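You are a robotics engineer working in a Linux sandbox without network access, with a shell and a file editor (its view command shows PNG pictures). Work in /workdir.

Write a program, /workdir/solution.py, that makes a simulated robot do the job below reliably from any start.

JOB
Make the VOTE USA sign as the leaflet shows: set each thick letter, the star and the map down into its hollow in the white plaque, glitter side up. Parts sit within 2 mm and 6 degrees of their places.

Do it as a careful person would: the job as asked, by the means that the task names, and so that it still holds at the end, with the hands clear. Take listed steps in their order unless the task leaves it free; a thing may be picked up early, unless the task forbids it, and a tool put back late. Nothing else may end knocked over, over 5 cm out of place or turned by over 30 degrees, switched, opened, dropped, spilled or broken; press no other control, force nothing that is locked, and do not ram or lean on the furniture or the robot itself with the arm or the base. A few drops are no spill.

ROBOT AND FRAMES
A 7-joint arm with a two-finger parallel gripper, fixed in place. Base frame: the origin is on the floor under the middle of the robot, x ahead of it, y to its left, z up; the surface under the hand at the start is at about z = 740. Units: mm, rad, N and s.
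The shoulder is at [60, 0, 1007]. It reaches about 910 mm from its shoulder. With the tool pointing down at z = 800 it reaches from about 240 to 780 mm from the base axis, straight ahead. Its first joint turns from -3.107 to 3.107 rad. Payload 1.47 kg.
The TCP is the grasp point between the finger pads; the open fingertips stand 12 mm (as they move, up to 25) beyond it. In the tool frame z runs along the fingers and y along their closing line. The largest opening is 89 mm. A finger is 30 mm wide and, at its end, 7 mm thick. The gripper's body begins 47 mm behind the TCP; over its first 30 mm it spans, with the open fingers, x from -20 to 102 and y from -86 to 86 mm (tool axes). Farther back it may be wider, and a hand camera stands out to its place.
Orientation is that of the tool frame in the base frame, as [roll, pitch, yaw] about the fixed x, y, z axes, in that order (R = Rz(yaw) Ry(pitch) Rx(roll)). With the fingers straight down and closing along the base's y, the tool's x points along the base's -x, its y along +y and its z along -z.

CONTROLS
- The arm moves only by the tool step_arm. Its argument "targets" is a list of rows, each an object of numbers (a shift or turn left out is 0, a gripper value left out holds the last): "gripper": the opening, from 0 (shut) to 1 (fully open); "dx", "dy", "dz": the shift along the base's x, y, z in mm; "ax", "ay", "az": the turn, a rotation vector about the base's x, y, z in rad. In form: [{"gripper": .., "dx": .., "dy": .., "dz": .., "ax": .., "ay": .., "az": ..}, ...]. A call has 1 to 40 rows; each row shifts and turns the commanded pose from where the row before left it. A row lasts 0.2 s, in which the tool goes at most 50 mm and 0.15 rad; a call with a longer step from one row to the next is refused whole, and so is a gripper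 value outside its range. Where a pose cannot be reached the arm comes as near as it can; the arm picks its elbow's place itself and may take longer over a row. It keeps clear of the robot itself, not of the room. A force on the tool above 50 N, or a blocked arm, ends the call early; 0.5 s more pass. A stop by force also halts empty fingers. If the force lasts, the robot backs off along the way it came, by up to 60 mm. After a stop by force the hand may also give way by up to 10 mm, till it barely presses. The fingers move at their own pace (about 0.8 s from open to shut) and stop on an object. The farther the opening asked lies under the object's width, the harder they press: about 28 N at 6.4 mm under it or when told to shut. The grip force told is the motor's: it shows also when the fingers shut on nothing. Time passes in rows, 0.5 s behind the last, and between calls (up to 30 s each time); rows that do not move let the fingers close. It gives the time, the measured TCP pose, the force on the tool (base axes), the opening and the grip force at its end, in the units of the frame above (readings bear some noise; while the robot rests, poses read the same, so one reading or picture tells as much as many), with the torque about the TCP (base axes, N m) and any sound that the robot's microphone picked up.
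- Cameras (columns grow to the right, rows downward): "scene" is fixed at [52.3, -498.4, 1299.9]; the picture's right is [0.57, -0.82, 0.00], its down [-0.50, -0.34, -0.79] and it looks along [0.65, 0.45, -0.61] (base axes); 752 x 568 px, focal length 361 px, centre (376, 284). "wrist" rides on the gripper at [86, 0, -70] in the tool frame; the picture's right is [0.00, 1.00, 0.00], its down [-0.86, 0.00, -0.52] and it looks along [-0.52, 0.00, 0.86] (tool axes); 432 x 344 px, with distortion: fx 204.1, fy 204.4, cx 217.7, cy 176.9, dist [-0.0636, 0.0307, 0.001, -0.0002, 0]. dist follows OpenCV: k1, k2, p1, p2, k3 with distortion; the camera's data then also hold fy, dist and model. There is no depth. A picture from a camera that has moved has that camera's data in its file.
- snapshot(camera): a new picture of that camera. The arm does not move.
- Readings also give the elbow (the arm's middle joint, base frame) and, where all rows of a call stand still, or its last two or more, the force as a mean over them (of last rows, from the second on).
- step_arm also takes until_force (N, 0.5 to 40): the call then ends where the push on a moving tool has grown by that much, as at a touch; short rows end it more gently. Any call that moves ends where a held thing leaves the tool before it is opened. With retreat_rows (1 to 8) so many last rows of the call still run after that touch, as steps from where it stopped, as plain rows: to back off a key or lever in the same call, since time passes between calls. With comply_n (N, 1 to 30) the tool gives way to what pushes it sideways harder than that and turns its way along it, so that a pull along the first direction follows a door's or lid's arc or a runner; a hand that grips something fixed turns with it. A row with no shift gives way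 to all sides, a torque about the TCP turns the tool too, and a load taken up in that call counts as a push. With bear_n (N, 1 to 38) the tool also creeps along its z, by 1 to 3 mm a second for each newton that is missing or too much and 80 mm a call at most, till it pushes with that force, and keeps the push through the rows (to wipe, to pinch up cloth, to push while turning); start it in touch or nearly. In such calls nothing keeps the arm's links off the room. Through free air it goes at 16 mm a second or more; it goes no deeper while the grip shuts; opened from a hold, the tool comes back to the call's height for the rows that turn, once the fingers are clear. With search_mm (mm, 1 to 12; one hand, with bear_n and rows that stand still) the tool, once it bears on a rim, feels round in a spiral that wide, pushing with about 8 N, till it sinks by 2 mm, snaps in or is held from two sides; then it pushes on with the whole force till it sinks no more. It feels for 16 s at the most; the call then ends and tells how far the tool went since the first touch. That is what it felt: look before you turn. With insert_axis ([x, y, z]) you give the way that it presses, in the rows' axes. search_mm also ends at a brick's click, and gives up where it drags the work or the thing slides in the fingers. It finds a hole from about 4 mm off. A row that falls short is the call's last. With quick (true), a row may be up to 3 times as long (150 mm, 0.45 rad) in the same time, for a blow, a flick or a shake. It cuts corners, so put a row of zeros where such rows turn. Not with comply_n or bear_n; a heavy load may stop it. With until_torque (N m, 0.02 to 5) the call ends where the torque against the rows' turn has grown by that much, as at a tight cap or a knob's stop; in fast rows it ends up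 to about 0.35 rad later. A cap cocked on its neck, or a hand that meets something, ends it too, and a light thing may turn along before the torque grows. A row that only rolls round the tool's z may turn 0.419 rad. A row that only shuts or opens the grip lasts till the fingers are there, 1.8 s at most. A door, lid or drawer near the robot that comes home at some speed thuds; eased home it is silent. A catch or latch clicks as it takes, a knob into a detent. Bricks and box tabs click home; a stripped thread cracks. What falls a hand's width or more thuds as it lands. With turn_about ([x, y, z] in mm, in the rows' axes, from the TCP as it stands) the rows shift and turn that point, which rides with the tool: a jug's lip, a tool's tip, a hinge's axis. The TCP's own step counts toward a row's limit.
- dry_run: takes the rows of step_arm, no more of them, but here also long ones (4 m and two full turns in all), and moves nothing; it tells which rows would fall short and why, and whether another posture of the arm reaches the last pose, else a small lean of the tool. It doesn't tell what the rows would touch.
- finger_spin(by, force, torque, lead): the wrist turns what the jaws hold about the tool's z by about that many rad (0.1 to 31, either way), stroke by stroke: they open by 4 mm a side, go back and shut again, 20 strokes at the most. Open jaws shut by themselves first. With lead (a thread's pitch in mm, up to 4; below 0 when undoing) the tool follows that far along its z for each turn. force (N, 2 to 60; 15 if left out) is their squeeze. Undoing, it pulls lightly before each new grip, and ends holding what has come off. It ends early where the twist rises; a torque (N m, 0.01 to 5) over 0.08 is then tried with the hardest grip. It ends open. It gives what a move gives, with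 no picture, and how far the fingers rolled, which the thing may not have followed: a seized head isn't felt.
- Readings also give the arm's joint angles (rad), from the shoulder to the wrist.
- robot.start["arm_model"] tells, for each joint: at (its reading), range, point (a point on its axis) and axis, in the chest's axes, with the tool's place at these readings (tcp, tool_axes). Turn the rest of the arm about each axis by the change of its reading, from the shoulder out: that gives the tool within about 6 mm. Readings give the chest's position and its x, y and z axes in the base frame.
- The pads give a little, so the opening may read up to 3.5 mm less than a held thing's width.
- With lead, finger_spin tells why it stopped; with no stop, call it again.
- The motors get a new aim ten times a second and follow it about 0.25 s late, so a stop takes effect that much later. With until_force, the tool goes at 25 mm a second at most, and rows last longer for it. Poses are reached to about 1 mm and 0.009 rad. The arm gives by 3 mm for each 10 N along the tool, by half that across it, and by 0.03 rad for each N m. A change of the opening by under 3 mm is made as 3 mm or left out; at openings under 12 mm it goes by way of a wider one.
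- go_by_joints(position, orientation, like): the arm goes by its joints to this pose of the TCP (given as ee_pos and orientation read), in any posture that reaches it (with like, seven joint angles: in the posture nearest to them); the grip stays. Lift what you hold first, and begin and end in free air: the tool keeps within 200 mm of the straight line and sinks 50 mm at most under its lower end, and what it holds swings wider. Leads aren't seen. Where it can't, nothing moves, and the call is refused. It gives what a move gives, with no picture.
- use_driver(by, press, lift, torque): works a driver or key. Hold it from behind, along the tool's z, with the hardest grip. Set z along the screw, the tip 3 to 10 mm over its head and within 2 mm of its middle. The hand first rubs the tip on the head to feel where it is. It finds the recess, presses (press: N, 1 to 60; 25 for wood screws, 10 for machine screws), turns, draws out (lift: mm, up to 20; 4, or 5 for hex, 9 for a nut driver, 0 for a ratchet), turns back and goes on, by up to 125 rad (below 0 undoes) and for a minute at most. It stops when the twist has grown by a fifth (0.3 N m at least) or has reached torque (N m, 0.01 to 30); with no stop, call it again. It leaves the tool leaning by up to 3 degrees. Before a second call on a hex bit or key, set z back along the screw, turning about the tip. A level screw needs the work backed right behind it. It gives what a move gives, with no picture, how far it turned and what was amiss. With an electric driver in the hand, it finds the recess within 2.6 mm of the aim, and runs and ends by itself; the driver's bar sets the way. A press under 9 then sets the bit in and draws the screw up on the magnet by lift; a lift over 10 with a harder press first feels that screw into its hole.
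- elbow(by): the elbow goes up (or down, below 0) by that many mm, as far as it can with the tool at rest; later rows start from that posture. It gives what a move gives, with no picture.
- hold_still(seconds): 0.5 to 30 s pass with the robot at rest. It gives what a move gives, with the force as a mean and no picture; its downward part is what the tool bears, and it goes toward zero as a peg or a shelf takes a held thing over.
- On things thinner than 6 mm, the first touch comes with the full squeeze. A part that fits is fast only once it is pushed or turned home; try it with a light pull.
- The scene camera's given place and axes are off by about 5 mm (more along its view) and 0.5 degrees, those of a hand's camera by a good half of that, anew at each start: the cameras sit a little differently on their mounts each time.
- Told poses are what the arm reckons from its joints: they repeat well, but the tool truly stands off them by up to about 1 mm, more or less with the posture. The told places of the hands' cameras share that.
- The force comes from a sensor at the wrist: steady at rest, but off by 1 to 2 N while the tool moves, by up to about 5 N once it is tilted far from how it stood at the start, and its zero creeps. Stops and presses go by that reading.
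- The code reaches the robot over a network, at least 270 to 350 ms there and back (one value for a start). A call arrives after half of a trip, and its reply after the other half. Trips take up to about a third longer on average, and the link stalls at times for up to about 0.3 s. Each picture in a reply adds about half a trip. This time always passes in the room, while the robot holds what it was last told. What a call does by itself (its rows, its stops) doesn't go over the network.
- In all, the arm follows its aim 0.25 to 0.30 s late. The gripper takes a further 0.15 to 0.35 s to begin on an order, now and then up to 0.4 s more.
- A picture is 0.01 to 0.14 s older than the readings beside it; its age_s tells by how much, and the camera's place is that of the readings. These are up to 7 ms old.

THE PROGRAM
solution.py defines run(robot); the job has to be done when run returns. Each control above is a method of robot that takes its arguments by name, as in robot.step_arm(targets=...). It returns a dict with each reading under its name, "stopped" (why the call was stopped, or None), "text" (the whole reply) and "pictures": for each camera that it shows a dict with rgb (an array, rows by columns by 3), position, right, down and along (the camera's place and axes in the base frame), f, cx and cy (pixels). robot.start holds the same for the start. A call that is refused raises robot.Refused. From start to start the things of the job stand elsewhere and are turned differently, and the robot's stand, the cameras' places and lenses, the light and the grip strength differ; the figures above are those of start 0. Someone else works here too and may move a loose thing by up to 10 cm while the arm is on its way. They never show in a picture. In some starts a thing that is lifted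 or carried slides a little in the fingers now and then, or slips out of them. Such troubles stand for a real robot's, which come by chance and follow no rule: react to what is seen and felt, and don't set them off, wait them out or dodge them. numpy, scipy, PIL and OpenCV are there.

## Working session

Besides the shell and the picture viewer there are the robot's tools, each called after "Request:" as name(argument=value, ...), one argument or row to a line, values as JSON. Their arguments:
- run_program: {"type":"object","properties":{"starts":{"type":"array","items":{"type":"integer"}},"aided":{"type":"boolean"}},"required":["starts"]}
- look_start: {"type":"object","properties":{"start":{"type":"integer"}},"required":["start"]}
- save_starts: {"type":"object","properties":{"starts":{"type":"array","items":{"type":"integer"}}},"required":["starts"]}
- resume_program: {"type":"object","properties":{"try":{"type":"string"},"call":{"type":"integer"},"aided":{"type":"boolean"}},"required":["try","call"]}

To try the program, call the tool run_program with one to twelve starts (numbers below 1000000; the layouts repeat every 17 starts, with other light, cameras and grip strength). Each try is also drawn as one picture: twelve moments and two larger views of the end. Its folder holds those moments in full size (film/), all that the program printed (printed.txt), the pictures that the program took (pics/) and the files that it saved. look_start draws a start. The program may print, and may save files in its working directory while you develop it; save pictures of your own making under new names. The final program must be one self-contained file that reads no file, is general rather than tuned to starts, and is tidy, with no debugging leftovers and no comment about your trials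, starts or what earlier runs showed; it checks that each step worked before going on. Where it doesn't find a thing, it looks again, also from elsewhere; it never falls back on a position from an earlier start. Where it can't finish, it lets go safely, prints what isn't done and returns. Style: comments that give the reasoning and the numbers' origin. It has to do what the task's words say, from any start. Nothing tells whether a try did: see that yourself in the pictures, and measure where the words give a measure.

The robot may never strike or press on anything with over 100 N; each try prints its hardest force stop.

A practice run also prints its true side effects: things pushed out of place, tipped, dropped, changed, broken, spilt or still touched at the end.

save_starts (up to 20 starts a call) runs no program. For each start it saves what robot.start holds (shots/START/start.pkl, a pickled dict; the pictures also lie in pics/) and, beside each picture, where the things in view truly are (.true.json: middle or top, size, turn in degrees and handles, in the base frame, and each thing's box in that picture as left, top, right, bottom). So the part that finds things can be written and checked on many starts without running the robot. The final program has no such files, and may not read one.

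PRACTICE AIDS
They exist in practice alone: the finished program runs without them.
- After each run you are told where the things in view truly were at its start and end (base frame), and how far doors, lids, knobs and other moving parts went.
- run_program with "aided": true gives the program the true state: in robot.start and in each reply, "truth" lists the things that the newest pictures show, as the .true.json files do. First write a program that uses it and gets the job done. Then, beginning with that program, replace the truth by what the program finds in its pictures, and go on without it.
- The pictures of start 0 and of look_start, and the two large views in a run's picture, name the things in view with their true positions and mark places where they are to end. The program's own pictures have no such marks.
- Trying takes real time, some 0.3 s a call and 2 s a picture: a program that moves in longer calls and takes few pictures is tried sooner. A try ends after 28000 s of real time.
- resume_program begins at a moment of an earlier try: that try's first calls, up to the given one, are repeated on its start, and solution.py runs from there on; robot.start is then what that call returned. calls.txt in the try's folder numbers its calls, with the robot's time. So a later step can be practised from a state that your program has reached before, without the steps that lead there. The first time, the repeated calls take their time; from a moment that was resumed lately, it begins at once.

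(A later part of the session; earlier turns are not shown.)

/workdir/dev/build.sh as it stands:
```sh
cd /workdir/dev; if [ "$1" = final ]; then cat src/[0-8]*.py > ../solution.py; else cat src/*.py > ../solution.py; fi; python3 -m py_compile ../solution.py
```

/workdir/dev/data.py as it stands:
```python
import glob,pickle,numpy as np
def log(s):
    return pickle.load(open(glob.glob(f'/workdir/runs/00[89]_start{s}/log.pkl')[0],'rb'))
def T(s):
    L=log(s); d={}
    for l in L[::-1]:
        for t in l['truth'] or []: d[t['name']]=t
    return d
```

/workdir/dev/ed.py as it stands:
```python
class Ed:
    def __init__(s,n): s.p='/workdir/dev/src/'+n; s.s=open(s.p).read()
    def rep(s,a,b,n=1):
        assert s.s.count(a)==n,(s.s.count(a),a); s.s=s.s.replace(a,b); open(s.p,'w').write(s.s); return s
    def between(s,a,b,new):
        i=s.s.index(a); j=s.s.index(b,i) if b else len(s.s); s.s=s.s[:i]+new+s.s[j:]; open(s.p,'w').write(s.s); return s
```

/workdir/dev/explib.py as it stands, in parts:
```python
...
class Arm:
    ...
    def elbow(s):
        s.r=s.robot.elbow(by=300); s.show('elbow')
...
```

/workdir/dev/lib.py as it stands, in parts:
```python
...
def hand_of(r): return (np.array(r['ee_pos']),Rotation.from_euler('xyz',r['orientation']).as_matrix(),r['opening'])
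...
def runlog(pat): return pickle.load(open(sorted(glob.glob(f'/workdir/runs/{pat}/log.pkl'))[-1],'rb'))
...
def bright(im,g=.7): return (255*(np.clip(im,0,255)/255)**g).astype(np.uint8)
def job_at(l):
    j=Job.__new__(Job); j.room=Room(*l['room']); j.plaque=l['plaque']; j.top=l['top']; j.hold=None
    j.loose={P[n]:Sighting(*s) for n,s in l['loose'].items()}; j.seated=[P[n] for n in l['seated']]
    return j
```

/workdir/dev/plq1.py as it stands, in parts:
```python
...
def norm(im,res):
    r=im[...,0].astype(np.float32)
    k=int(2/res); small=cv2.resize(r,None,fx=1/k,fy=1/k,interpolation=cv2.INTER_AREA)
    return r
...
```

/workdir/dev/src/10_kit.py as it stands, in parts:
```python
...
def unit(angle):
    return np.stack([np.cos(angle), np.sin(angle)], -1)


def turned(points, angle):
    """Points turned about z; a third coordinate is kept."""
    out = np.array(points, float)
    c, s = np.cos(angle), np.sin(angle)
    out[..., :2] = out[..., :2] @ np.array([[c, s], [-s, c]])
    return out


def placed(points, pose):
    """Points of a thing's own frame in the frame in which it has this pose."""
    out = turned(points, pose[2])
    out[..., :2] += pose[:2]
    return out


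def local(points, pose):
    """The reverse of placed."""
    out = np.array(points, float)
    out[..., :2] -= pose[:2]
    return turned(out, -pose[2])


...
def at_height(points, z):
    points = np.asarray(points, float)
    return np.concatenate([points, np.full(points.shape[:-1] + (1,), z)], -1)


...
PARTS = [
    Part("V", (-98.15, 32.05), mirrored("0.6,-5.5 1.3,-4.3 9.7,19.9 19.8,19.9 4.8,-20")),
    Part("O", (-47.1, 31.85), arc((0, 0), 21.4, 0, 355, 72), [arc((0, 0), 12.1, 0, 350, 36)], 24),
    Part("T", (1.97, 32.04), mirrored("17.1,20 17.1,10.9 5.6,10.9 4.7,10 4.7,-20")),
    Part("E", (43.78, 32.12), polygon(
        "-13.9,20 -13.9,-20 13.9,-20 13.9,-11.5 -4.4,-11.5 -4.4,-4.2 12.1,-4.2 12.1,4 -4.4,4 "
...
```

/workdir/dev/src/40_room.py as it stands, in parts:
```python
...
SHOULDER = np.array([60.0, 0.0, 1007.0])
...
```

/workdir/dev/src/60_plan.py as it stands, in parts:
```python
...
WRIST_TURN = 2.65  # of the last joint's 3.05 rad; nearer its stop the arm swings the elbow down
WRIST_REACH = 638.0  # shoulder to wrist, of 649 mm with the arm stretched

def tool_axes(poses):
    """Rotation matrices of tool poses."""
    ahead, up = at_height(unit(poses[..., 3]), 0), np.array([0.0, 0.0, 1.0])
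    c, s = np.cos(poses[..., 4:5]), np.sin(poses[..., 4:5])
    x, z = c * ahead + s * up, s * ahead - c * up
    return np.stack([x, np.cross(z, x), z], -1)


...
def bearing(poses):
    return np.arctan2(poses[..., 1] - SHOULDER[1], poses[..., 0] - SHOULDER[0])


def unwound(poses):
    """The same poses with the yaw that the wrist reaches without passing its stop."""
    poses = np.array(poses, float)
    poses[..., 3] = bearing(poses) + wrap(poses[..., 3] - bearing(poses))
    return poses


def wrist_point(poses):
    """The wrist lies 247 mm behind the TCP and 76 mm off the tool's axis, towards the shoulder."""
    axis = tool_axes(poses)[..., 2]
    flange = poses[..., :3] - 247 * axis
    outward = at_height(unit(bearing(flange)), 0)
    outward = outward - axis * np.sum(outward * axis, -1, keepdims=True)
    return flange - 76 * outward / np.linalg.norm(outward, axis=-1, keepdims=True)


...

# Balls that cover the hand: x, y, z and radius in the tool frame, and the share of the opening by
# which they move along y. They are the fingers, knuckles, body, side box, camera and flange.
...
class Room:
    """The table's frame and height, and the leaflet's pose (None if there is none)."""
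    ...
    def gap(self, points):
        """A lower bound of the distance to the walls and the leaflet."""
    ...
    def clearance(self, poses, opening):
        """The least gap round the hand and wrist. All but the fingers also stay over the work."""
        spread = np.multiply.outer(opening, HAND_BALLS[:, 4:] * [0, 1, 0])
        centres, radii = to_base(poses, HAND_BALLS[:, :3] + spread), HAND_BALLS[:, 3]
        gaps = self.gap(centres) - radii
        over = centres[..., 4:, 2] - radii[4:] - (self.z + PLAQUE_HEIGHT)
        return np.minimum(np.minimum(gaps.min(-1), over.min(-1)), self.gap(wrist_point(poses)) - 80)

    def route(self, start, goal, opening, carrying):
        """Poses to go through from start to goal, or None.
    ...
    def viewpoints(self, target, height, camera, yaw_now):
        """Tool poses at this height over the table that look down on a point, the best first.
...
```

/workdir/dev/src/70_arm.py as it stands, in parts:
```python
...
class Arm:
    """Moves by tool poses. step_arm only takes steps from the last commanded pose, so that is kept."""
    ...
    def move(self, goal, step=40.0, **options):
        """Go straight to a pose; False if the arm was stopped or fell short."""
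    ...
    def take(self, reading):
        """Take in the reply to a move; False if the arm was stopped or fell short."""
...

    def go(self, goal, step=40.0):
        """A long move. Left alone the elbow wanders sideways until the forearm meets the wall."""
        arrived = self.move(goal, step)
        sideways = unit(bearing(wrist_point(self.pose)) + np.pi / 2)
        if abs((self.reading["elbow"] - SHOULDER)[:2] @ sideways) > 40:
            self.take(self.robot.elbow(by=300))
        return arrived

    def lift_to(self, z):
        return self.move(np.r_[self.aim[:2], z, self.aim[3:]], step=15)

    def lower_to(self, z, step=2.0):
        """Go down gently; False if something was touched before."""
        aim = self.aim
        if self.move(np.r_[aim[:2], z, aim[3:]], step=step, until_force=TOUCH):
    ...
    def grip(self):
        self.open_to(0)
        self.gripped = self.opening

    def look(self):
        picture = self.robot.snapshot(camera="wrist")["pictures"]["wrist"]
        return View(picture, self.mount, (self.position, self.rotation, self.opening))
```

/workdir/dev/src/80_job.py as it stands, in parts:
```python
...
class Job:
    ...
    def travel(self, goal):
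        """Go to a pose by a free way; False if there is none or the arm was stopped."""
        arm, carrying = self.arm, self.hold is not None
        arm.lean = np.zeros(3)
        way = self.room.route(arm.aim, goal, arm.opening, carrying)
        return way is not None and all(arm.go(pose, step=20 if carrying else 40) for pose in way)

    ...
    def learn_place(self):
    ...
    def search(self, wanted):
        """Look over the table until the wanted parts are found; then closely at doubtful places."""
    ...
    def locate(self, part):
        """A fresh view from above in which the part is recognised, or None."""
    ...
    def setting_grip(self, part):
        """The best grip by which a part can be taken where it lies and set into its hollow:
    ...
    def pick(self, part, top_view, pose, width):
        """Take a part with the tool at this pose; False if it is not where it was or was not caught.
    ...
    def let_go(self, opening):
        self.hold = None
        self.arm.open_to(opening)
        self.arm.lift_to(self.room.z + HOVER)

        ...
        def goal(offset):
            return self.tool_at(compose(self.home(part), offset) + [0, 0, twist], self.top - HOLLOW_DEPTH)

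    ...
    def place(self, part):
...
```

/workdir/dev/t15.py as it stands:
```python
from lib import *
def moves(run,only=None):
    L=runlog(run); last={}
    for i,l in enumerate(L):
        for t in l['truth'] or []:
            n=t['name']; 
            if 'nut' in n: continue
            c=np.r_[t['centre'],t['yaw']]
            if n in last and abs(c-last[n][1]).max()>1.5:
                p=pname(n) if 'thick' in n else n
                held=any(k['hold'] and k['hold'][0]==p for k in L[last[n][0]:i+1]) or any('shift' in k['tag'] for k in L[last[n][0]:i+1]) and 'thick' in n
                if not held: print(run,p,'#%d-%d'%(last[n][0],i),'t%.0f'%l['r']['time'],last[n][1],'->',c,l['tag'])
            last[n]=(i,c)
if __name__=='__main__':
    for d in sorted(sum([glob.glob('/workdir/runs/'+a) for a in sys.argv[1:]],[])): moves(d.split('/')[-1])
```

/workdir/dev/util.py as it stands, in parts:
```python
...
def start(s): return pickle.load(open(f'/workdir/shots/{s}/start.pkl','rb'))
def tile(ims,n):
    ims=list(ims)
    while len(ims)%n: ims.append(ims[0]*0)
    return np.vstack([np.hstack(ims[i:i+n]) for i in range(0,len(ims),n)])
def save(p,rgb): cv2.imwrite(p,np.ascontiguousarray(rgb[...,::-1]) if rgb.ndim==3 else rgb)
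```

```bash
cd /workdir/runs; cut -c1-250 016*/notes.txt
```

```text
start 0.0 [0. 0. 0. 0. 0.] sw -42 [ 1.51 -0.66 -1.1   1.97 -0.58  1.52 -2.59] 
joints [ 478.7    20.5  1055.7     3.14    0.  ] 2.2 [ 0.2  0.2  0.  -0.   0. ] sw -4 [ 0.34 -0.21 -0.26  2.   -0.05  1.35 -3.04] 
time: 2.2
ee_pos: [478.9, 20.7, 1055.7]
orientation: [3.14, -0.002, 3.138]
force: [0.0, 0.1, 0.0]
moment: [-0.02, 0.0, 0.01]
opening: 88.7
gripper_force: 0.0
joint angles: [0.337, -0.209, -0.26, 2.0, -0.054, 1.347, -3.042]
elbow: [54.0, -15.8, 1304.1]
chest position: [0.1, -0.1, 1007.1]
chest axes: [[1.0, 0.0, 0.0], [0.0, 1.0, 0.0], [0.0, 0.0, 1.0]]
joints [ 450.  100. 1050.    0.    0.] 7.0 [-0.4  0.1  0.5  0.  -0. ] sw 1 [ 0.22 -0.26  0.03  2.07  0.01  1.33  0.24] 
joints [450. 100. 900.   0.   0.] 8.6 [-0.1  0.   0.   0.  -0. ] sw 0 [ 0.21 -0.13  0.04  2.39  0.01  0.89  0.25] 
joints [450.  100.  900.    2.8   0. ] 12.7 [-0.2 -0.4  0.4  0.   0. ] sw -0 [ 0.28 -0.14 -0.03  2.4  -0.    0.88 -2.55] 
joints [450.  100.  900.   -2.4   0. ] 19.6 [-0.3 -0.3  0.5  0.  -0. ] sw 1 [ 0.14 -0.14  0.1   2.4   0.02  0.88  2.63] 
joints [550.  100.  850.   -2.4   0. ] 21.2 [ 0.6  0.5 -0.4  0.   0. ] sw 4 [ 0.45  0.26 -0.26  2.08  0.09  0.81  2.53] 
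joints [550.   100.   850.     0.2    0.25] 25.1 [-0.6 -0.1  0.1  0.   0. ] sw -0 [ 0.16  0.13  0.04  2.34 -0.01  0.42  0.01] 
joints [550.  100.  850.    0.2   0.5] 26.6 [-0.3  0.4  0.4 -0.   0. ] sw -2 [-0.01  0.1   0.18  2.53 -0.17  0.    0.14] 
joints [550.   100.   850.     0.2    0.75] 28.2 [-0.2 -0.1  0.5 -0.   0. ] sw 1 [ 0.28  0.18 -0.08  2.67 -0.03 -0.47  0.03] 
joints [550.   100.   850.     0.6    0.75] 30.4 [ 0.7 -0.6  0.2 -0.  -0. ] sw -19 [-0.88  0.36  0.78  2.54 -0.91 -0.33  0.15] 
joints [550.   100.   850.     1.2    0.75] 34.0 [ 0.3  0.6  0.1  0.  -0. ] sw -6 [-0.63  0.25  0.65  2.29  1.05  0.64 -2.09] 
joints [450.   100.   850.     1.2    0.75] 36.6 [ 0.   0.2  0.2 -0.   0. ] sw -3 [ 0.67 -0.1  -0.68  2.63  1.21  0.68 -2.22] 
joints [450.   100.   850.     0.6    0.75] 40.4 [-0.4 -0.1 -0.5  0.   0. ] sw -3 [-0.21  0.06  0.01  2.85 -1.02 -0.61  0.29] 
joints [450.   100.   850.     0.2    0.87] 42.8 [-0.2 -0.1  0.   0.  -0. ] sw 1 [ 0.43  0.11 -0.11  3.02  0.11 -0.85  0.01] 
joints [450.   100.   850.    -0.4    0.87] 45.2 [ 0.4   0.6   0.4   0.01 -0.  ] sw -8 [ 0.2   0.36  0.65  2.64  1.38 -1.02 -0.32] 
joints [450. 100. 850.   0.   0.] 48.6 [ 0.1 -1.  -0.1  0.   0. ] sw 0 [ 0.14 -0.04  0.11  2.46  0.01  0.72  0.24] 
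joints [300.   250.   850.     0.8    0.25] 50.7 [-0.5  0.5  0.  -0.   0. ] sw -7 [ 1.11 -0.38 -0.37  2.86 -0.32  0.4   0.23] 
joints [300.  250.  850.    0.8   0.5] 52.5 [ 0.1  0.1  0.7 -0.  -0. ] sw 2 [ 0.77 -0.4   0.14  3.05  0.34 -0.01 -0.22] 
joints [450. 100. 850.   0.   0.] 55.1 [-0.1  1.1  0.2  0.  -0. ] sw -0 [ 0.28 -0.04 -0.03  2.45 -0.    0.73  0.25] 
move 57.3 [-0.2  0.6 -0.3  0.  -0. ] sw -0 [ 0.28 -0.06 -0.03  2.44 -0.    0.76  0.25] 
move 62.8 [-1.1 -0.1 -1.3 -0.   0. ] sw -2 [ 0.1   0.25  0.11  2.09 -0.04  0.81 -2.57] 
joints [550.  100.  850.    2.8   0. ] 63.9 [ 0.1 -0.4  0.  -0.   0. ] sw -0 [ 0.18  0.25  0.02  2.08 -0.01  0.81 -2.59] 
{'stopped': None, 'text': 'every row is in reach', 'every row is in reach': '', 'truth': [{'name': 'sign plaque', 'centre': [338.0, 474.0, 749.0], 'size': [260.0, 134.0, 18.0], 'yaw': 117.0, 'tilt': 0, 'foot_top_z': [740.0, 758.0]}, {'name': 'thick v
```

```bash
cd /workdir; cat > solution.py <<'E'
import numpy as np, cv2
def run(robot):
    print(robot.start['text'][:900])
    p=robot.snapshot(camera='scene')['pictures']['scene']['rgb']
    cv2.imwrite('scene_now.png',np.asarray(p)[...,::-1])
E
cd dev; python3 - <<'E'
from lib import *
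L=runlog('015_start20'); j=job_at(L[22]); r=j.room
for p in [(660.7,199.7,810,2.66,0.02),(674.5,193.6,810,2.88,0),(783,329,810,.88,.5)]:
    p=np.array(p); print(local(p[:2],r.table),r.clearance(p,50),r.gap(wrist_point(p)),local(wrist_point(p),r.table))
print(local(r.leaflet[:2],r.table),local(SHOULDER,r.table))
j.arm=None
print(r.route(np.array([611.7,191.5,808.9,0,.25]),np.array([674.5,193.6,810,2.88,0]),50,False))
print(r.route(np.array([695.8,240.8,809.9,0.27,0.7]),np.array([791.21, 321.92, 810,   0.87,   0.5 ]),0,False))
E
```

```text
[-57.39 210.55] 17.101211565417444 106.92655992169338 [ -86.93  144.2  1058.01]
[-43.33 216.02] 8.466672485530474 98.28210567965083 [ -78.28  148.54 1057.  ]
[-62.74 388.44] -20.211636117811963 107.79446713472174 [-87.79 211.23 996.42]
[-324.67  299.45] [-339.64 -356.07 1007.  ]
[array([601.9 , 201.3 , 810.  ,   1.44,   0.12]), array([674.5 , 193.6 , 810.  ,   2.88,   0.  ])]
[array([791.21, 321.92, 810.  ,   0.87,   0.5 ])]
```

Request:
resume_program(
  try="015_start20",
  call=61,
  aided=true,
)

```text
start 20: the program ran to its end; ended at 128 s after 1 calls; force stops 0; side effects: none; picture: runs/017_start20/film.png
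truly, at the start (base frame, mm): sign plaque middle [327.0, 485.0, 749.0], turned -49.0 degrees; thick v letter middle [679.0, 193.0, 748.0], turned -15.0 degrees; thick o letter middle [506.0, 266.0, 748.0], turned -40.0 degrees; thick t letter middle [260.0, 381.0, 748.0], turned -168.0 degrees; thick e letter middle [552.0, 123.0, 748.0], turned 128.0 degrees; thick u letter middle [549.0, 326.0, 748.0], turned 12.0 degrees; thick s letter middle [459.0, 350.0, 748.0], turned 9.0 degrees; thick a letter middle [416.0, 256.0, 748.0], turned 3.0 degrees; thick glitter map inlay middle [572.0, 214.0, 748.0], turned -53.0 degrees
truly, at the end (base frame, mm): sign plaque middle [327.0, 485.0, 749.0], turned -49.0 degrees; thick v letter middle [679.0, 193.0, 748.0], turned -15.0 degrees; thick o letter middle [506.0, 266.0, 748.0], turned -40.0 degrees; thick t letter middle [260.0, 381.0, 748.0], turned -168.0 degrees; thick e letter middle [552.0, 123.0, 748.0], turned 128.0 degrees; thick u letter middle [549.0, 326.0, 748.0], turned 12.0 degrees; thick s letter middle [459.0, 350.0, 748.0], turned 9.0 degrees; thick a letter middle [416.0, 256.0, 748.0], turned 3.0 degrees; thick red star middle [788.0, 315.0, 748.0], turned -167.0 degrees; thick glitter map inlay middle [572.0, 214.0, 748.0], turned -53.0 degrees; sign leaflet middle [604.0, 518.0, 873.0], turned -47.0 degrees
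time: 126.9
ee_pos: [660.7, 200.1, 809.1]
orientation: [3.133, -0.019, 2.663]
force: [-0.1, 0.0, -0.3]
moment: [0.0, -0.01, 0.0]
opening: 50.0
gripper_force: 0.1
joint angles: [-0.105, 0.824, 0.583, 1.436, -0.466, 1.031, -2.091]
elbow: [306.0, 3.0, 1173.8]
joints allow a turn about the tool's z of: [5.76, -1.047]
the forearm leant on something, up to 34 N
chest position: [-0.2, 0.2, 1006.9]
chest axes: [[1.0, 0.0, 0.0002], [0.0, 1.0, -0.0001], [-0.0002, 0.0001, 1.0]]
stops so far: 1
stopped in row 12: the arm was blocked; the commanded pose is now the measured one
```

```bash
cd /workdir; ls runs/017_start20; python3 - <<'E'
import cv2
im=cv2.imread('runs/017_start20/scene_now.png'); h,w=im.shape[:2]
im=cv2.resize(im[60:400,0:460],None,fx=2.2,fy=2.2,interpolation=cv2.INTER_CUBIC)
cv2.imwrite('dev/a.png',(255*(im/255)**.7).astype('uint8'))
E
```

```text
calls.txt
film
film.png
pics
printed.txt
scene_now.png
solution.py
```

View /workdir/dev/a.png

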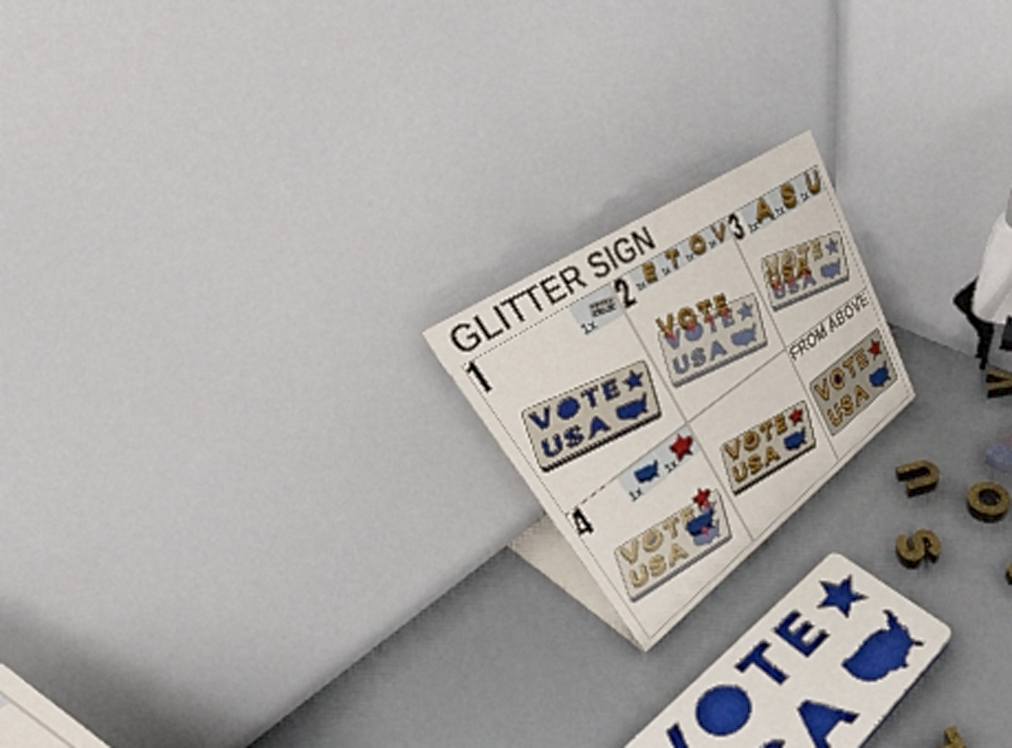

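```bash
cd /workdir/dev; cat > kin.py <<'E'
from lib import *
M=pickle.load(open('/workdir/shots/0/start.pkl','rb'))['arm_model']
def fk(q):
    R=np.eye(3); t=np.zeros(3); pts=[]; axs=[]
    for a,p,at,x in zip(M['axis'],M['point'],M['at'],q):
        a=np.array(a);p=np.array(p); pts.append(R@p+t+[0,0,1007]); axs.append(R@a)
        Q=Rotation.from_rotvec(a/np.linalg.norm(a)*(x-at)).as_matrix()
        t=R@(p-Q@p)+t; R=R@Q
    return np.array(pts),np.array(axs),R@M['tcp']+t+[0,0,1007]
if __name__=='__main__':
    L=runlog('015_start20'); r=job_at(L[22]).room
    pts,axs,tcp=fk([-0.105, 0.824, 0.583, 1.436, -0.466, 1.031, -2.091])
    print(tcp,local(pts[3:],r.table),turned(axs[3:],-r.table[2]))
    # closest approaches in runs
    for d in sorted(glob.glob('/workdir/runs/01[135]_*')):
        L=runlog(d.split('/')[-1]); o=[]
        for l in L:
            if l['room']:
                r=Room(*l['room']); pts,axs,_=fk(l['r']['joint angles']); o.append((r.gap(pts[5]),turned(axs[5],-r.table[2])[0],l['r']['joint angles'][4],l['r']['time']))
        print(d[-11:],np.array(sorted(o)[:3]).round(2).tolist())
E
python3 kin.py
```

```text
[661.19 199.53 808.79] [[-167.9  -179.2  1173.89]
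 [ -67.52  135.87 1055.68]
 [ -67.52  135.87 1055.68]
 [ -53.74  210.4   958.56]] [[-0.82  0.41  0.4 ]
 [ 0.17  0.84 -0.52]
 [-0.98  0.21  0.02]
 [-0.02  0.   -1.  ]]
011_start17 [[94.15, -0.95, -1.0, 1210.4], [99.91, -0.97, -0.98, 118.2], [99.91, -0.97, -0.98, 121.0]]
011_start29 [[115.01, -0.81, -0.74, 122.7], [129.88, -0.65, 0.09, 1089.2], [130.09, -0.63, 0.12, 1094.6]]
013_start18 [[99.73, -0.8, -0.5, 302.3], [102.02, -0.78, -0.45, 294.4], [130.98, -0.87, -0.51, 419.8]]
013_start19 [[89.64, -0.98, -1.38, 283.7], [89.94, -0.98, -1.35, 269.2], [97.83, -1.0, -1.5, 216.7]]
013_start20 [[93.92, -0.91, -0.08, 132.3], [95.11, -0.91, -0.07, 122.0], [131.38, -0.79, 0.17, 312.9]]
013_start21 [[114.87, -0.98, -0.54, 128.9], [119.07, -0.74, 0.74, 612.6], [119.69, -0.98, -0.5, 122.4]]
013_start22 [[106.61, -0.91, -0.1, 448.9], [106.62, -0.86, 0.39, 468.0], [110.49, -0.91, -0.1, 451.3]]
013_start23 [[161.67, -0.59, 0.39, 180.5], [162.83, -0.59, 0.39, 173.9], [175.08, -0.41, 0.54, 284.0]]
015_start18 [[87.34, 0.84, 2.48, 898.6], [98.73, 0.8, 2.68, 393.1], [101.06, 0.82, 2.64, 440.3]]
015_start19 [[98.02, -0.91, -0.41, 320.0], [135.32, -0.83, -0.05, 431.4], [135.87, -0.83, -0.06, 436.6]]
015_start20 [[88.48, -0.94, -0.24, 175.4], [89.27, -0.94, -0.22, 167.7], [124.68, -0.85, 0.01, 356.0]]
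015_start27 [[75.83, 0.6, -2.21, 2037.5], [81.27, 0.65, -2.65, 1261.5], [81.89, 0.62, -2.59, 1669.2]]
015_start30 [[139.8, -0.64, 0.26, 536.3], [150.56, -0.81, -0.08, 337.5], [150.96, -0.81, -0.09, 344.2]]
```

```bash
cd /workdir; cat dev/src/[0-7]*.py > solution.py; cat >> solution.py <<'E'

np.set_printoptions(suppress=True, precision=2, linewidth=200)
def swivel(r):
    pos,R=np.array(r['ee_pos']),Rotation.from_euler('xyz',r['orientation']).as_matrix(); axis=R[:,2]; w=pos-247*axis-SHOULDER; w/=np.linalg.norm(w)
    e=np.array(r['elbow'])-SHOULDER; side=np.cross([0,0,1],w); side/=np.linalg.norm(side); up=np.cross(w,side)
    return np.degrees(np.arctan2(e@side,e@up))
def run(robot):
    robot.start['pictures']=robot.snapshot(camera='wrist')['pictures']
    arm=Arm(robot); o=open('notes.txt','w')
    def rec(tag):
        r=arm.reading; print(tag,'%.1f'%r['time'],arm.pose,'sw %.0f'%swivel(r),np.array(r['joint angles']),r['stopped'] or '',file=o,flush=True)
    def up():
        arm.take(robot.elbow(by=300)); rec('   elbow')
    def line(g,n,fix=False):
        for p in np.linspace(arm.aim,g,n+1)[1:]:
            arm.move(p); rec('move')
            if fix: up()
    rec('start')
    line((560,300,900,0.2,.25),1); up()
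    line((560,300,900,1.6,.12),3); up(); up()
    line((600,320,900,3.05,0),3); up()
    line((600,320,900,0.5,0),3); up()
    line((600,320,900,3.05,0),5); up()
    line((600,320,900,-2.05,0),6); up()
    line((600,320,900,0.5,0),1); up()
    line((560,300,900,0.5,.25),1)
    line((560,300,900,3.0,.25),5)
    line((560,300,900,-2.0,.25),6)
E
```

```text
(no output)
```

Request:
resume_program(
  try="015_start20",
  call=58,
  aided=true,
)

```text
start 20: the program ran to its end; ended at 205 s after 43 calls; force stops 0; side effects: none; picture: runs/018_start20/film.png
truly, at the start (base frame, mm): sign plaque middle [327.0, 485.0, 749.0], turned -49.0 degrees; thick v letter middle [679.0, 193.0, 748.0], turned -15.0 degrees; thick o letter middle [506.0, 266.0, 748.0], turned -40.0 degrees; thick t letter middle [260.0, 381.0, 748.0], turned -168.0 degrees; thick e letter middle [552.0, 123.0, 748.0], turned 128.0 degrees; thick u letter middle [549.0, 326.0, 748.0], turned 12.0 degrees; thick s letter middle [459.0, 350.0, 748.0], turned 9.0 degrees; thick a letter middle [416.0, 256.0, 748.0], turned 3.0 degrees; thick glitter map inlay middle [572.0, 214.0, 748.0], turned -53.0 degrees
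truly, at the end (base frame, mm): sign plaque middle [327.0, 485.0, 749.0], turned -49.0 degrees; thick v letter middle [679.0, 193.0, 748.0], turned -15.0 degrees; thick o letter middle [506.0, 266.0, 748.0], turned -40.0 degrees; thick t letter middle [260.0, 381.0, 748.0], turned -168.0 degrees; thick e letter middle [552.0, 123.0, 748.0], turned 128.0 degrees; thick u letter middle [549.0, 326.0, 748.0], turned 12.0 degrees; thick s letter middle [459.0, 350.0, 748.0], turned 9.0 degrees; thick a letter middle [416.0, 256.0, 748.0], turned 3.0 degrees; thick red star middle [788.0, 315.0, 748.0], turned -167.0 degrees; thick glitter map inlay middle [572.0, 214.0, 748.0], turned -53.0 degrees; sign leaflet middle [604.0, 518.0, 873.0], turned -47.0 degrees
```

```bash
cd /workdir/runs; cut -c1-150 018*/notes.txt
```

```text
start 119.0 [611.7  191.9  808.9   -0.     0.25] sw -6 [ 0.2   0.46  0.16  1.99 -0.33  0.48  0.61] 
move 121.3 [560.3  300.7  900.4    0.2    0.26] sw -6 [ 0.29  0.3   0.29  1.94 -0.28  0.68  0.56] 
   elbow 122.5 [560.5  300.3  900.1    0.2    0.26] sw -6 [ 0.29  0.3   0.29  1.94 -0.28  0.68  0.56] 
move 124.3 [560.9  299.9  899.8    0.67   0.21] sw -8 [ 0.15  0.33  0.41  1.91 -0.15  0.73 -0.04] 
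move 126.2 [559.9  299.9  899.9    1.14   0.16] sw -11 [ 0.06  0.39  0.5   1.83 -0.12  0.84 -0.54] 
move 128.1 [561.   300.2  900.1    1.6    0.12] sw -15 [ 0.02  0.46  0.57  1.73 -0.17  0.97 -0.97] 
   elbow 129.5 [560.2  300.5  900.6    1.6    0.12] sw -6 [ 0.28  0.41  0.26  1.73  0.    0.96 -1.08] 
   elbow 130.6 [560.1  300.5  900.5    1.6    0.12] sw -6 [ 0.28  0.41  0.26  1.73 -0.    0.96 -1.08] 
move 132.5 [573.1  306.5  900.2    2.09   0.08] sw -9 [ 0.25  0.51  0.33  1.58 -0.09  1.08 -1.51] 
move 134.3 [586.6  313.5  900.4    2.57   0.04] sw -13 [ 0.23  0.59  0.39  1.46 -0.2   1.15 -1.93] 
move 136.2 [599.9  318.9  900.2    3.05   0.01] sw -17 [ 0.21  0.65  0.46  1.39 -0.29  1.18 -2.35] 
   elbow 137.5 [599.6  318.9  900.4    3.05   0.  ] sw -8 [ 0.37  0.61  0.23  1.4  -0.14  1.15 -2.44] 
move 140.0 [599.8 320.5 900.8   2.2  -0. ] sw -2 [ 0.5   0.6   0.05  1.4  -0.04  1.15 -1.65] 
move 142.4 [599.8  320.1  899.9    1.35  -0.  ] sw 3 [ 0.59  0.6  -0.08  1.41  0.04  1.14 -0.84] 
move 144.9 [599.7  321.5  900.2    0.51  -0.  ] sw 7 [ 0.69  0.61 -0.21  1.4   0.13  1.15 -0.04] 
   elbow 146.1 [599.9  321.3  900.3    0.51  -0.  ] sw 7 [ 0.69  0.61 -0.21  1.4   0.13  1.15 -0.04] 
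move 147.9 [600.2  320.9  900.4    1.01  -0.  ] sw 5 [ 0.65  0.61 -0.15  1.4   0.09  1.15 -0.52] 
move 149.8 [600.2  319.9  900.     1.52  -0.  ] sw 2 [ 0.57  0.6  -0.05  1.4   0.03  1.14 -1.  ] 
move 151.6 [600.2  319.8  900.2    2.03  -0.  ] sw -2 [ 0.5   0.59  0.04  1.41 -0.03  1.13 -1.48] 
move 153.5 [599.8  319.5  900.5    2.54   0.01] sw -5 [ 0.43  0.6   0.14  1.41 -0.08  1.14 -1.96] 
move 155.3 [599.6  319.   900.4    3.04   0.  ] sw -7 [ 0.39  0.6   0.19  1.41 -0.12  1.14 -2.44] 
   elbow 156.5 [599.6  319.   900.4    3.04   0.  ] sw -7 [ 0.39  0.6   0.19  1.41 -0.12  1.14 -2.44] 
move 158.9 [599.7  319.6  900.     2.19   0.  ] sw -2 [ 0.49  0.6   0.06  1.4  -0.04  1.15 -1.64] 
move 161.4 [599.9  319.5  900.5    1.35   0.  ] sw 2 [ 0.58  0.6  -0.07  1.4   0.05  1.15 -0.84] 
move 163.8 [599.7 319.6 900.6   0.5  -0. ] sw 9 [ 0.71  0.61 -0.24  1.4   0.16  1.15 -0.06] 
move 166.3 [599.7  319.4  900.1   -0.35  -0.01] sw 13 [ 0.8   0.63 -0.37  1.4   0.24  1.16  0.75] 
move 168.9 [599.7 319.2 900.5  -1.2   0. ] sw 20 [ 0.92  0.66 -0.54  1.4   0.35  1.18  1.54] 
move 171.3 [599.7  319.6  900.8   -2.05   0.  ] sw 26 [ 1.    0.7  -0.67  1.39  0.44  1.2   2.34] 
   elbow 172.9 [599.5  319.2  900.6   -2.05  -0.  ] sw 8 [ 0.7   0.6  -0.23  1.41  0.14  1.14  2.5 ] 
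move 178.0 [599.6  319.4  900.6    0.49  -0.  ] sw -8 [ 0.39  0.61  0.2   1.4  -0.13  1.15  0.11] 
   elbow 179.1 [599.6  319.3  900.5    0.49  -0.  ] sw -7 [ 0.39  0.61  0.2   1.4  -0.13  1.15  0.12] 
move 180.6 [559.9  299.7  899.4    0.51   0.26] sw -4 [ 0.33  0.29  0.23  1.97 -0.11  0.64  0.12] 
move 182.4 [560.5  300.1  899.9    1.     0.26] sw -6 [ 0.18  0.32  0.36  1.93  0.02  0.68 -0.51] 
move 184.3 [560.3  300.2  900.3    1.5    0.25] sw -11 [ 0.03  0.39  0.5   1.83  0.04  0.82 -1.04] 
move 186.1 [559.7  299.7  900.1    2.     0.25] sw -16 [-0.03  0.5   0.58  1.68 -0.02  1.02 -1.5 ] 
move 188.0 [560.7  299.6  899.5    2.51   0.26] sw -21 [-0.02  0.62  0.64  1.5  -0.13  1.23 -1.92] 
move 189.8 [560.1  300.3  899.8    3.     0.25] sw -26 [ 0.02  0.72  0.69  1.35 -0.26  1.4  -2.32] 
move 192.3 [559.9  300.3  899.9    2.17   0.25] sw -17 [-0.03  0.54  0.6   1.62 -0.05  1.09 -1.64] 
move 194.8 [560.3  300.2  900.     1.34   0.25] sw -9 [ 0.06  0.37  0.47  1.87  0.04  0.78 -0.88] 
move 197.2 [560.   299.9  899.9    0.5    0.25] sw -5 [ 0.3   0.29  0.26  1.97 -0.13  0.64  0.12] 
move 199.7 [560.6  299.7  899.3   -0.33   0.25] sw -2 [ 0.54  0.34  0.07  1.84 -0.3   0.83  1.12] 
move 202.1 [560.6  299.9  900.3   -1.16   0.25] sw 1 [ 0.67  0.48 -0.05  1.59 -0.25  1.13  1.9 ] 
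move 204.6 [560.2  299.7  900.3   -2.     0.25] sw 5 [ 0.7   0.63 -0.16  1.34 -0.04  1.39  2.58] 
```

```bash
cd /workdir/dev; python3 - <<'E'
from ed import Ed
e=Ed('60_plan.py')
e.between('def wrist_point','# Balls that cover','''def wrist_of(poses):
    """Where the wrist is with the elbow up, the axis about which it bends, and how far it is bent.

    From the arm's model: the wrist lies 247 mm behind the TCP and 76 mm off the tool's axis; it is
    351 mm from the elbow and that 298 mm from the shoulder; the forearm points 0.22 rad lower still.
    """
    axis = tool_axes(poses)[..., 2]
    flange = poses[..., :3] - 247 * axis
    wrist = flange - 76 * at_height(unit(bearing(flange)), 0)
    for _ in range(3):
        outward, far = unit(bearing(wrist)), np.linalg.norm(wrist - SHOULDER, axis=-1, keepdims=True)
        pitch = (np.arcsin((wrist - SHOULDER)[..., 2:] / far) - 0.22
                 - np.arccos(np.clip((351 ** 2 + far ** 2 - 298 ** 2) / (2 * 351 * far), -1, 1)))
        hinge = np.cross(np.concatenate([outward * np.cos(pitch), np.sin(pitch)], -1), axis)
        bend = hinge[..., 1] * outward[..., 0] - hinge[..., 0] * outward[..., 1]
        hinge /= np.linalg.norm(hinge, axis=-1, keepdims=True) + 1e-9
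        wrist = flange - 76 * np.cross(axis, hinge)
    return wrist, hinge, bend


def reachable(poses, slack=0.0):
    wrist, _, bend = wrist_of(poses)
    stretch = np.linalg.norm(wrist - SHOULDER, axis=-1)
    turn = abs(poses[..., 3] - bearing(poses)) + 0.8 * abs(poses[..., 4])
    return ((stretch < WRIST_REACH + 6 * slack) & (stretch > 170)
            & (turn < WRIST_TURN + 0.15 * slack) & (bend > WRIST_BEND - 0.05 * slack))


''')
e.rep('''WRIST_REACH = 638.0''','''WRIST_BEND = 0.25  # a wrist that gets straighter than this may flip over
WRIST_REACH = 638.0''')
e.rep('''        return np.minimum(np.minimum(gaps.min(-1), over.min(-1)), self.gap(wrist_point(poses)) - 80)
''','''        # The wrist's housing stands out 88 mm to the right; the elbow's wandering adds up to 12 mm.
        wrist, hinge, _ = wrist_of(poses)
        housing = np.minimum(self.gap(wrist) - 70, self.gap(wrist - 45 * hinge) - 55)
        return np.minimum(np.minimum(gaps.min(-1), over.min(-1)), housing)
''')
e=Ed('70_arm.py')
e.between('    def go(self','    def lift_to','''    def go(self, goal, step=40.0):
        """A long move, in stages. As the hand turns, the elbow wanders sideways by about 0.15 rad
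        for each rad; unless it is raised again in between, the forearm ends up against the wall."""
        stages = int(np.linalg.norm(goal[3:] - self.aim[3:]) / 0.8) + 1
        for pose in np.linspace(self.aim, goal, stages + 1)[1:]:
            arrived = self.move(pose, step)
            sideways = unit(bearing(wrist_of(self.pose)[0]) + np.pi / 2)
            if abs((self.reading["elbow"] - SHOULDER)[:2] @ sideways) > 30:
                self.take(self.robot.elbow(by=300))
            if not arrived:
                return False
        return True

''')
E
cat > t18.py <<'E'
from kin import *
err=[]
for d in sorted(glob.glob('/workdir/runs/01[35]_*')):
    for l in runlog(d.split('/')[-1]):
        q=l['r']['joint angles']; pts,axs,tcp=fk(q); pos,R,_=hand_of(l['r']); p=np.r_[pos,np.arctan2(R[0,1],-R[1,1]),np.arcsin(R[2,0])]
        w,h,b=wrist_of(p); side=unit(bearing(w)+np.pi/2); el=(l['r']['elbow']-SHOULDER)[:2]@side
        if abs(q[4])<1.5 and abs(el)<40: err.append(np.r_[np.linalg.norm(w-pts[5]),np.linalg.norm(w-45*h-pts[5]+45*axs[5]),b-np.sin(q[5])*np.cos(q[4]),el,b])
err=np.array(err); print(np.percentile(err,[0,5,50,95,100],axis=0))
for n in range(17): print(start(n)['joint angles'])
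E
python3 t18.py; timeout 550 python3 mock.py
```

```text
[[  0.12   0.08  -0.1  -39.04  -0.16]
 [  0.63   0.63  -0.01 -28.17   0.37]
 [  4.17   4.84   0.     3.65   0.66]
 [ 11.6   13.42   0.02  33.31   0.97]
 [130.86 152.69   0.09  39.96   0.99]]
[0.846, 0.005, 0.035, 1.862, 0.0, 1.274, -2.262]
[1.108, -0.312, 0.019, 2.051, 0.005, 1.401, -2.016]
[0.878, -0.182, 0.024, 2.004, 0.003, 1.319, -2.241]
[1.332, -0.857, -0.871, 2.138, -0.618, 1.628, -2.512]
[-1.21, -0.785, 0.799, 2.353, 0.538, 1.422, 2.471]
[-1.497, -0.955, 0.766, 2.119, 0.616, 1.773, 2.293]
[1.63, -0.586, -1.108, 2.039, -0.525, 1.414, -2.454]
[0.792, 0.04, 0.026, 1.728, 0.0, 1.374, -2.325]
[0.595, -0.037, 0.003, 1.885, 0.0, 1.293, -2.543]
[1.269, -0.401, -0.705, 2.164, -0.267, 1.3, -2.464]
[1.606, -0.658, -1.009, 1.95, -0.545, 1.581, -2.438]
[1.447, 1.058, -2.068, 2.075, 0.881, 1.696, 2.334]
[-0.761, -0.26, 0.323, 2.047, 0.084, 1.344, 2.674]
[-1.604, -0.878, 0.792, 2.119, 0.585, 1.696, 2.196]
[-1.337, -0.295, -0.003, 2.253, 0.0, 1.183, 1.801]
[1.162, -0.639, -0.616, 2.257, -0.354, 1.442, -2.447]
[1.449, -0.827, -0.88, 2.187, -0.604, 1.562, -2.372]
0 V O T(0.2) E U(0.2) S A star map 1s
1 V O DRAGT(t0.8,[ 26. -31.],c10) T(0.9) NOWAYdown >-240,114 T E U S A star(0.2) map 1s
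2 V(0.3) >-389,145 V O T E U S A star map 1s
3 V(-0.2) >-164,55 V O T E U S A ?star map 1s
4 V(-0.2) >-420,55 V O T E U S A star(-0.2) map 1s
5 V O T E(-0.2) U S A star map 1s
6 V O T E U S(0.5) >-405,145 S A star(0.2) map 1s
7 V >-495,70 V O T E U(0.2) S A star map 1s
8 V O T E U S A star map 1s
9 V(-0.3) >-465,54 V O T(0.5) >-480,55 T E U S A star map 1s
10 V O T E U S DRAGA(t0.5,[ 27. -75.],c7) A(0.2) star map 1s
11 V O T E(0.3) >-210,160 E U S A star(0.2) map 1s
12 V O T E U S A star map 1s
13 V O T E U S A(0.8) NOWAYdown >-390,70 A star(-0.2) map 1s
14 V O T E(-0.2) U S(0.2) A star map 1s
15 V(0.2) >-465,54 V O T E U S A star map(0.5) >-420,54 map 1s
16 V O T E(-0.3) >-285,54 E U S A star map 1s
```

```bash
cd /workdir/dev; cat util.py | head -30; python3 - <<'E'
from lib import *
L=runlog('015_start27')
ims=[]
for i,l in enumerate(L):
    if 'after_loss' in l['tag']:
        print(i,l['r']['time'],[(t['name'],t['centre'],t['yaw'],t.get('tilt')) for t in l['truth'] if 'thick o' in t['name'] or 'thick t' in t['name']])
        ims.append(bright(l['pic']['rgb']))
save('a.png',tile(ims,3)) if 0 else None
import PIL.Image as I
I.fromarray(np.vstack([np.hstack(ims[:3]),np.hstack(ims[3:6])])).save('a.png')
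E
python3 t15.py '015_start27' | cut -c1-160 | head -20
```

```text
import numpy as np, cv2, json, pickle
def proj(c,P):
    P=np.asarray(P,float)-np.asarray(c['position'])
    x=P@np.asarray(c['right']); y=P@np.asarray(c['down']); z=P@np.asarray(c['along'])
    z=np.where(z>1,z,np.nan)
    x=x/z;y=y/z
    if 'dist' in c:
        k1,k2,p1,p2,k3=c['dist']; r2=x*x+y*y
        g=1+k1*r2+k2*r2*r2+k3*r2**3
        x,y=x*g+2*p1*x*y+p2*(r2+2*x*x), y*g+p1*(r2+2*y*y)+2*p2*x*y
    return np.stack([c['f']*x+c['cx'],c.get('fy',c['f'])*y+c['cy']],-1)
def rect(c,cx,cy,yaw,w,h,res,z,interp=cv2.INTER_CUBIC):
    u=(np.arange(int(w/res))+.5)*res-w/2; v=h/2-(np.arange(int(h/res))+.5)*res
    U,V=np.meshgrid(u,v); co,si=np.cos(yaw),np.sin(yaw)
    P=np.stack([cx+co*U-si*V,cy+si*U+co*V,np.full_like(U,z)],-1)
    q=np.nan_to_num(proj(c,P),nan=-100).astype(np.float32)
    return cv2.remap(c['rgb'],q[...,0],q[...,1],interp)
def truth(s):
    T={}
    for c in ['scene','wrist']:
        for t in json.load(open(f'/workdir/shots/{s}/pics/000_{c}.true.json'))['things']: T[t['name']]=t
    return T
def start(s): return pickle.load(open(f'/workdir/shots/{s}/start.pkl','rb'))
def tile(ims,n):
    ims=list(ims)
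    while len(ims)%n: ims.append(ims[0]*0)
    return np.vstack([np.hstack(ims[i:i+n]) for i in range(0,len(ims),n)])
def save(p,rgb): cv2.imwrite(p,np.ascontiguousarray(rgb[...,::-1]) if rgb.ndim==3 else rgb)
29 202.5 [('thick o letter', [361.0, 380.0, 766.0], 37.0, 0), ('thick t letter', [512.0, 228.0, 748.0], 122.0, 0)]
30 204.7 [('thick o letter', [361.0, 380.0, 766.0], 37.0, 0), ('thick t letter', [512.0, 228.0, 748.0], 122.0, 0)]
31 207.3 [('thick o letter', [361.0, 380.0, 766.0], 37.0, 0), ('thick t letter', [512.0, 228.0, 748.0], 122.0, 0)]
52 315.9 [('thick o letter', [361.0, 380.0, 766.0], 37.0, 0), ('thick t letter', [433.0, 354.0, 766.0], 15.0, 0)]
53 318.6 [('thick o letter', [361.0, 380.0, 766.0], 37.0, 0), ('thick t letter', [433.0, 354.0, 766.0], 15.0, 0)]
54 321.6 [('thick o letter', [361.0, 380.0, 766.0], 37.0, 0), ('thick t letter', [433.0, 354.0, 766.0], 15.0, 0)]
174 1965.1 [('thick o letter', [339.0, 396.0, 766.0], 24.0, 0), ('thick t letter', [478.0, 295.0, 748.0], 51.0, 0)]
175 1967.9 [('thick o letter', [339.0, 396.0, 766.0], 24.0, 0), ('thick t letter', [478.0, 295.0, 748.0], 51.0, 0)]
176 1972.4 [('thick o letter', [339.0, 396.0, 766.0], 24.0, 0), ('thick t letter', [478.0, 295.0, 748.0], 51.0, 0)]Traceback (most recent call last):
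  File "/workdir/dev/t15.py", line 15, in <module>
    for d in sorted(sum([glob.glob('/workdir/runs/'+a) for a in sys.argv[1:]],[])): moves(d.split('/')[-1])
                                                                                    ~~~~~^^^^^^^^^^^^^^^^^^
  File "/workdir/dev/t15.py", line 8, in moves
    c=np.r_[t['centre'],t['yaw']]
                        ~^^^^^^^
KeyError: 'yaw'
```

View /workdir/dev/a.png

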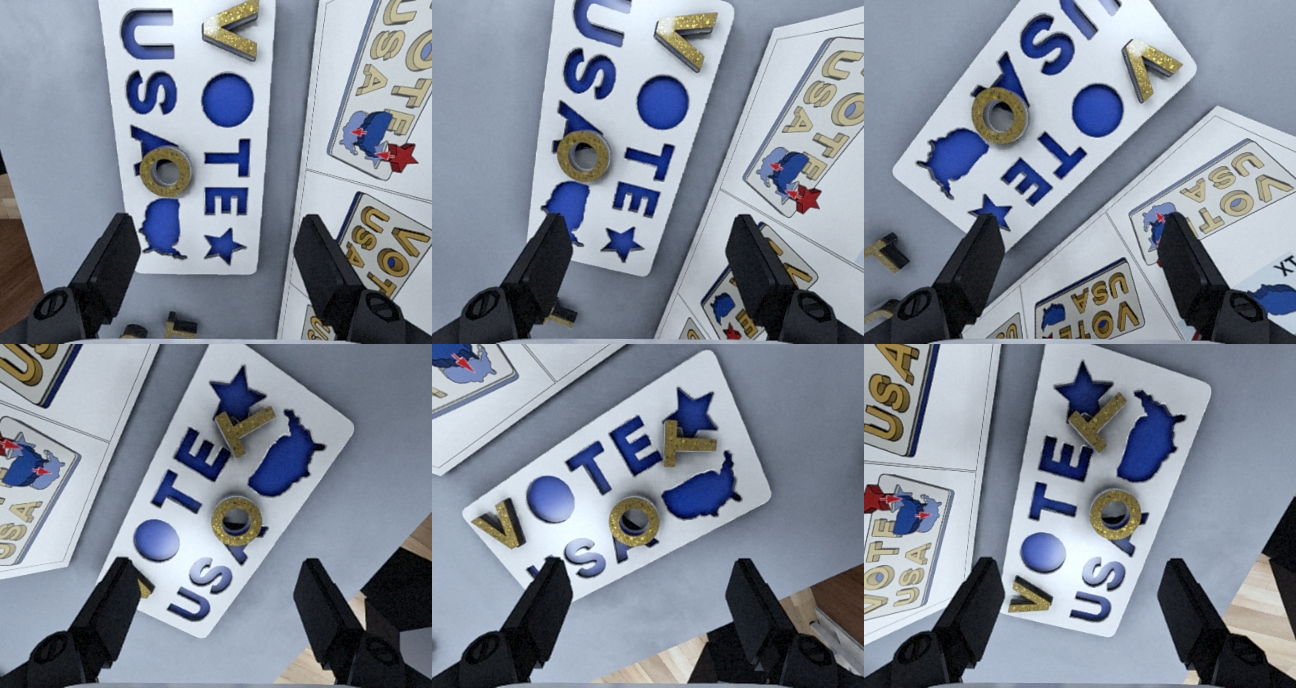

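```bash
cd /workdir; sed -i "s/if 'nut' in n: continue/if 'nut' in n or 'yaw' not in t: continue/" dev/t15.py; sh dev/build.sh; cat >> solution.py <<'E'

def droprun(self):
    self.learn_place(); self.search(PARTS)
    rng=np.random.default_rng(int(abs(self.plaque[0])*10)); order=list(rng.permutation(7)); arm=self.arm
    for k in order[:3]: self.place(PARTS[k])
    spots=rng.permutation([(-95,20),(-50,-20),(-5,20),(40,-20),(85,20),(110,-35)])
    for k,spot in zip([7,8]+order[3:],spots):
        part=PARTS[k]
        try:
            view=self.locate(part); grip=view and self.setting_grip(part)
            if not grip or not self.pick(part,view,*grip[:2]): continue
            xy=placed(spot+rng.normal(0,8,2),self.plaque)
            self.travel(unwound(np.r_[xy,arm.aim[2],bearing(xy)+rng.uniform(-2,2),arm.aim[4]]))
        except Slipped: pass
        self.let_go(88); xy=arm.position
        b=bearing(xy)
        for turn in (-1.6,0,1.6):
            poses=self.room.viewpoints(np.r_[xy[:2],self.top],100,arm.camera,b+turn)
            poses=poses[abs(poses[:,3]-b-turn)<.5]
            if len(poses) and self.travel(poses[0]): CTX['drop']=part.name; arm.look(); LOG[-1]['drop']=(part.name,xy)
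Job.run=droprun
E
```

```text
(no output)
```

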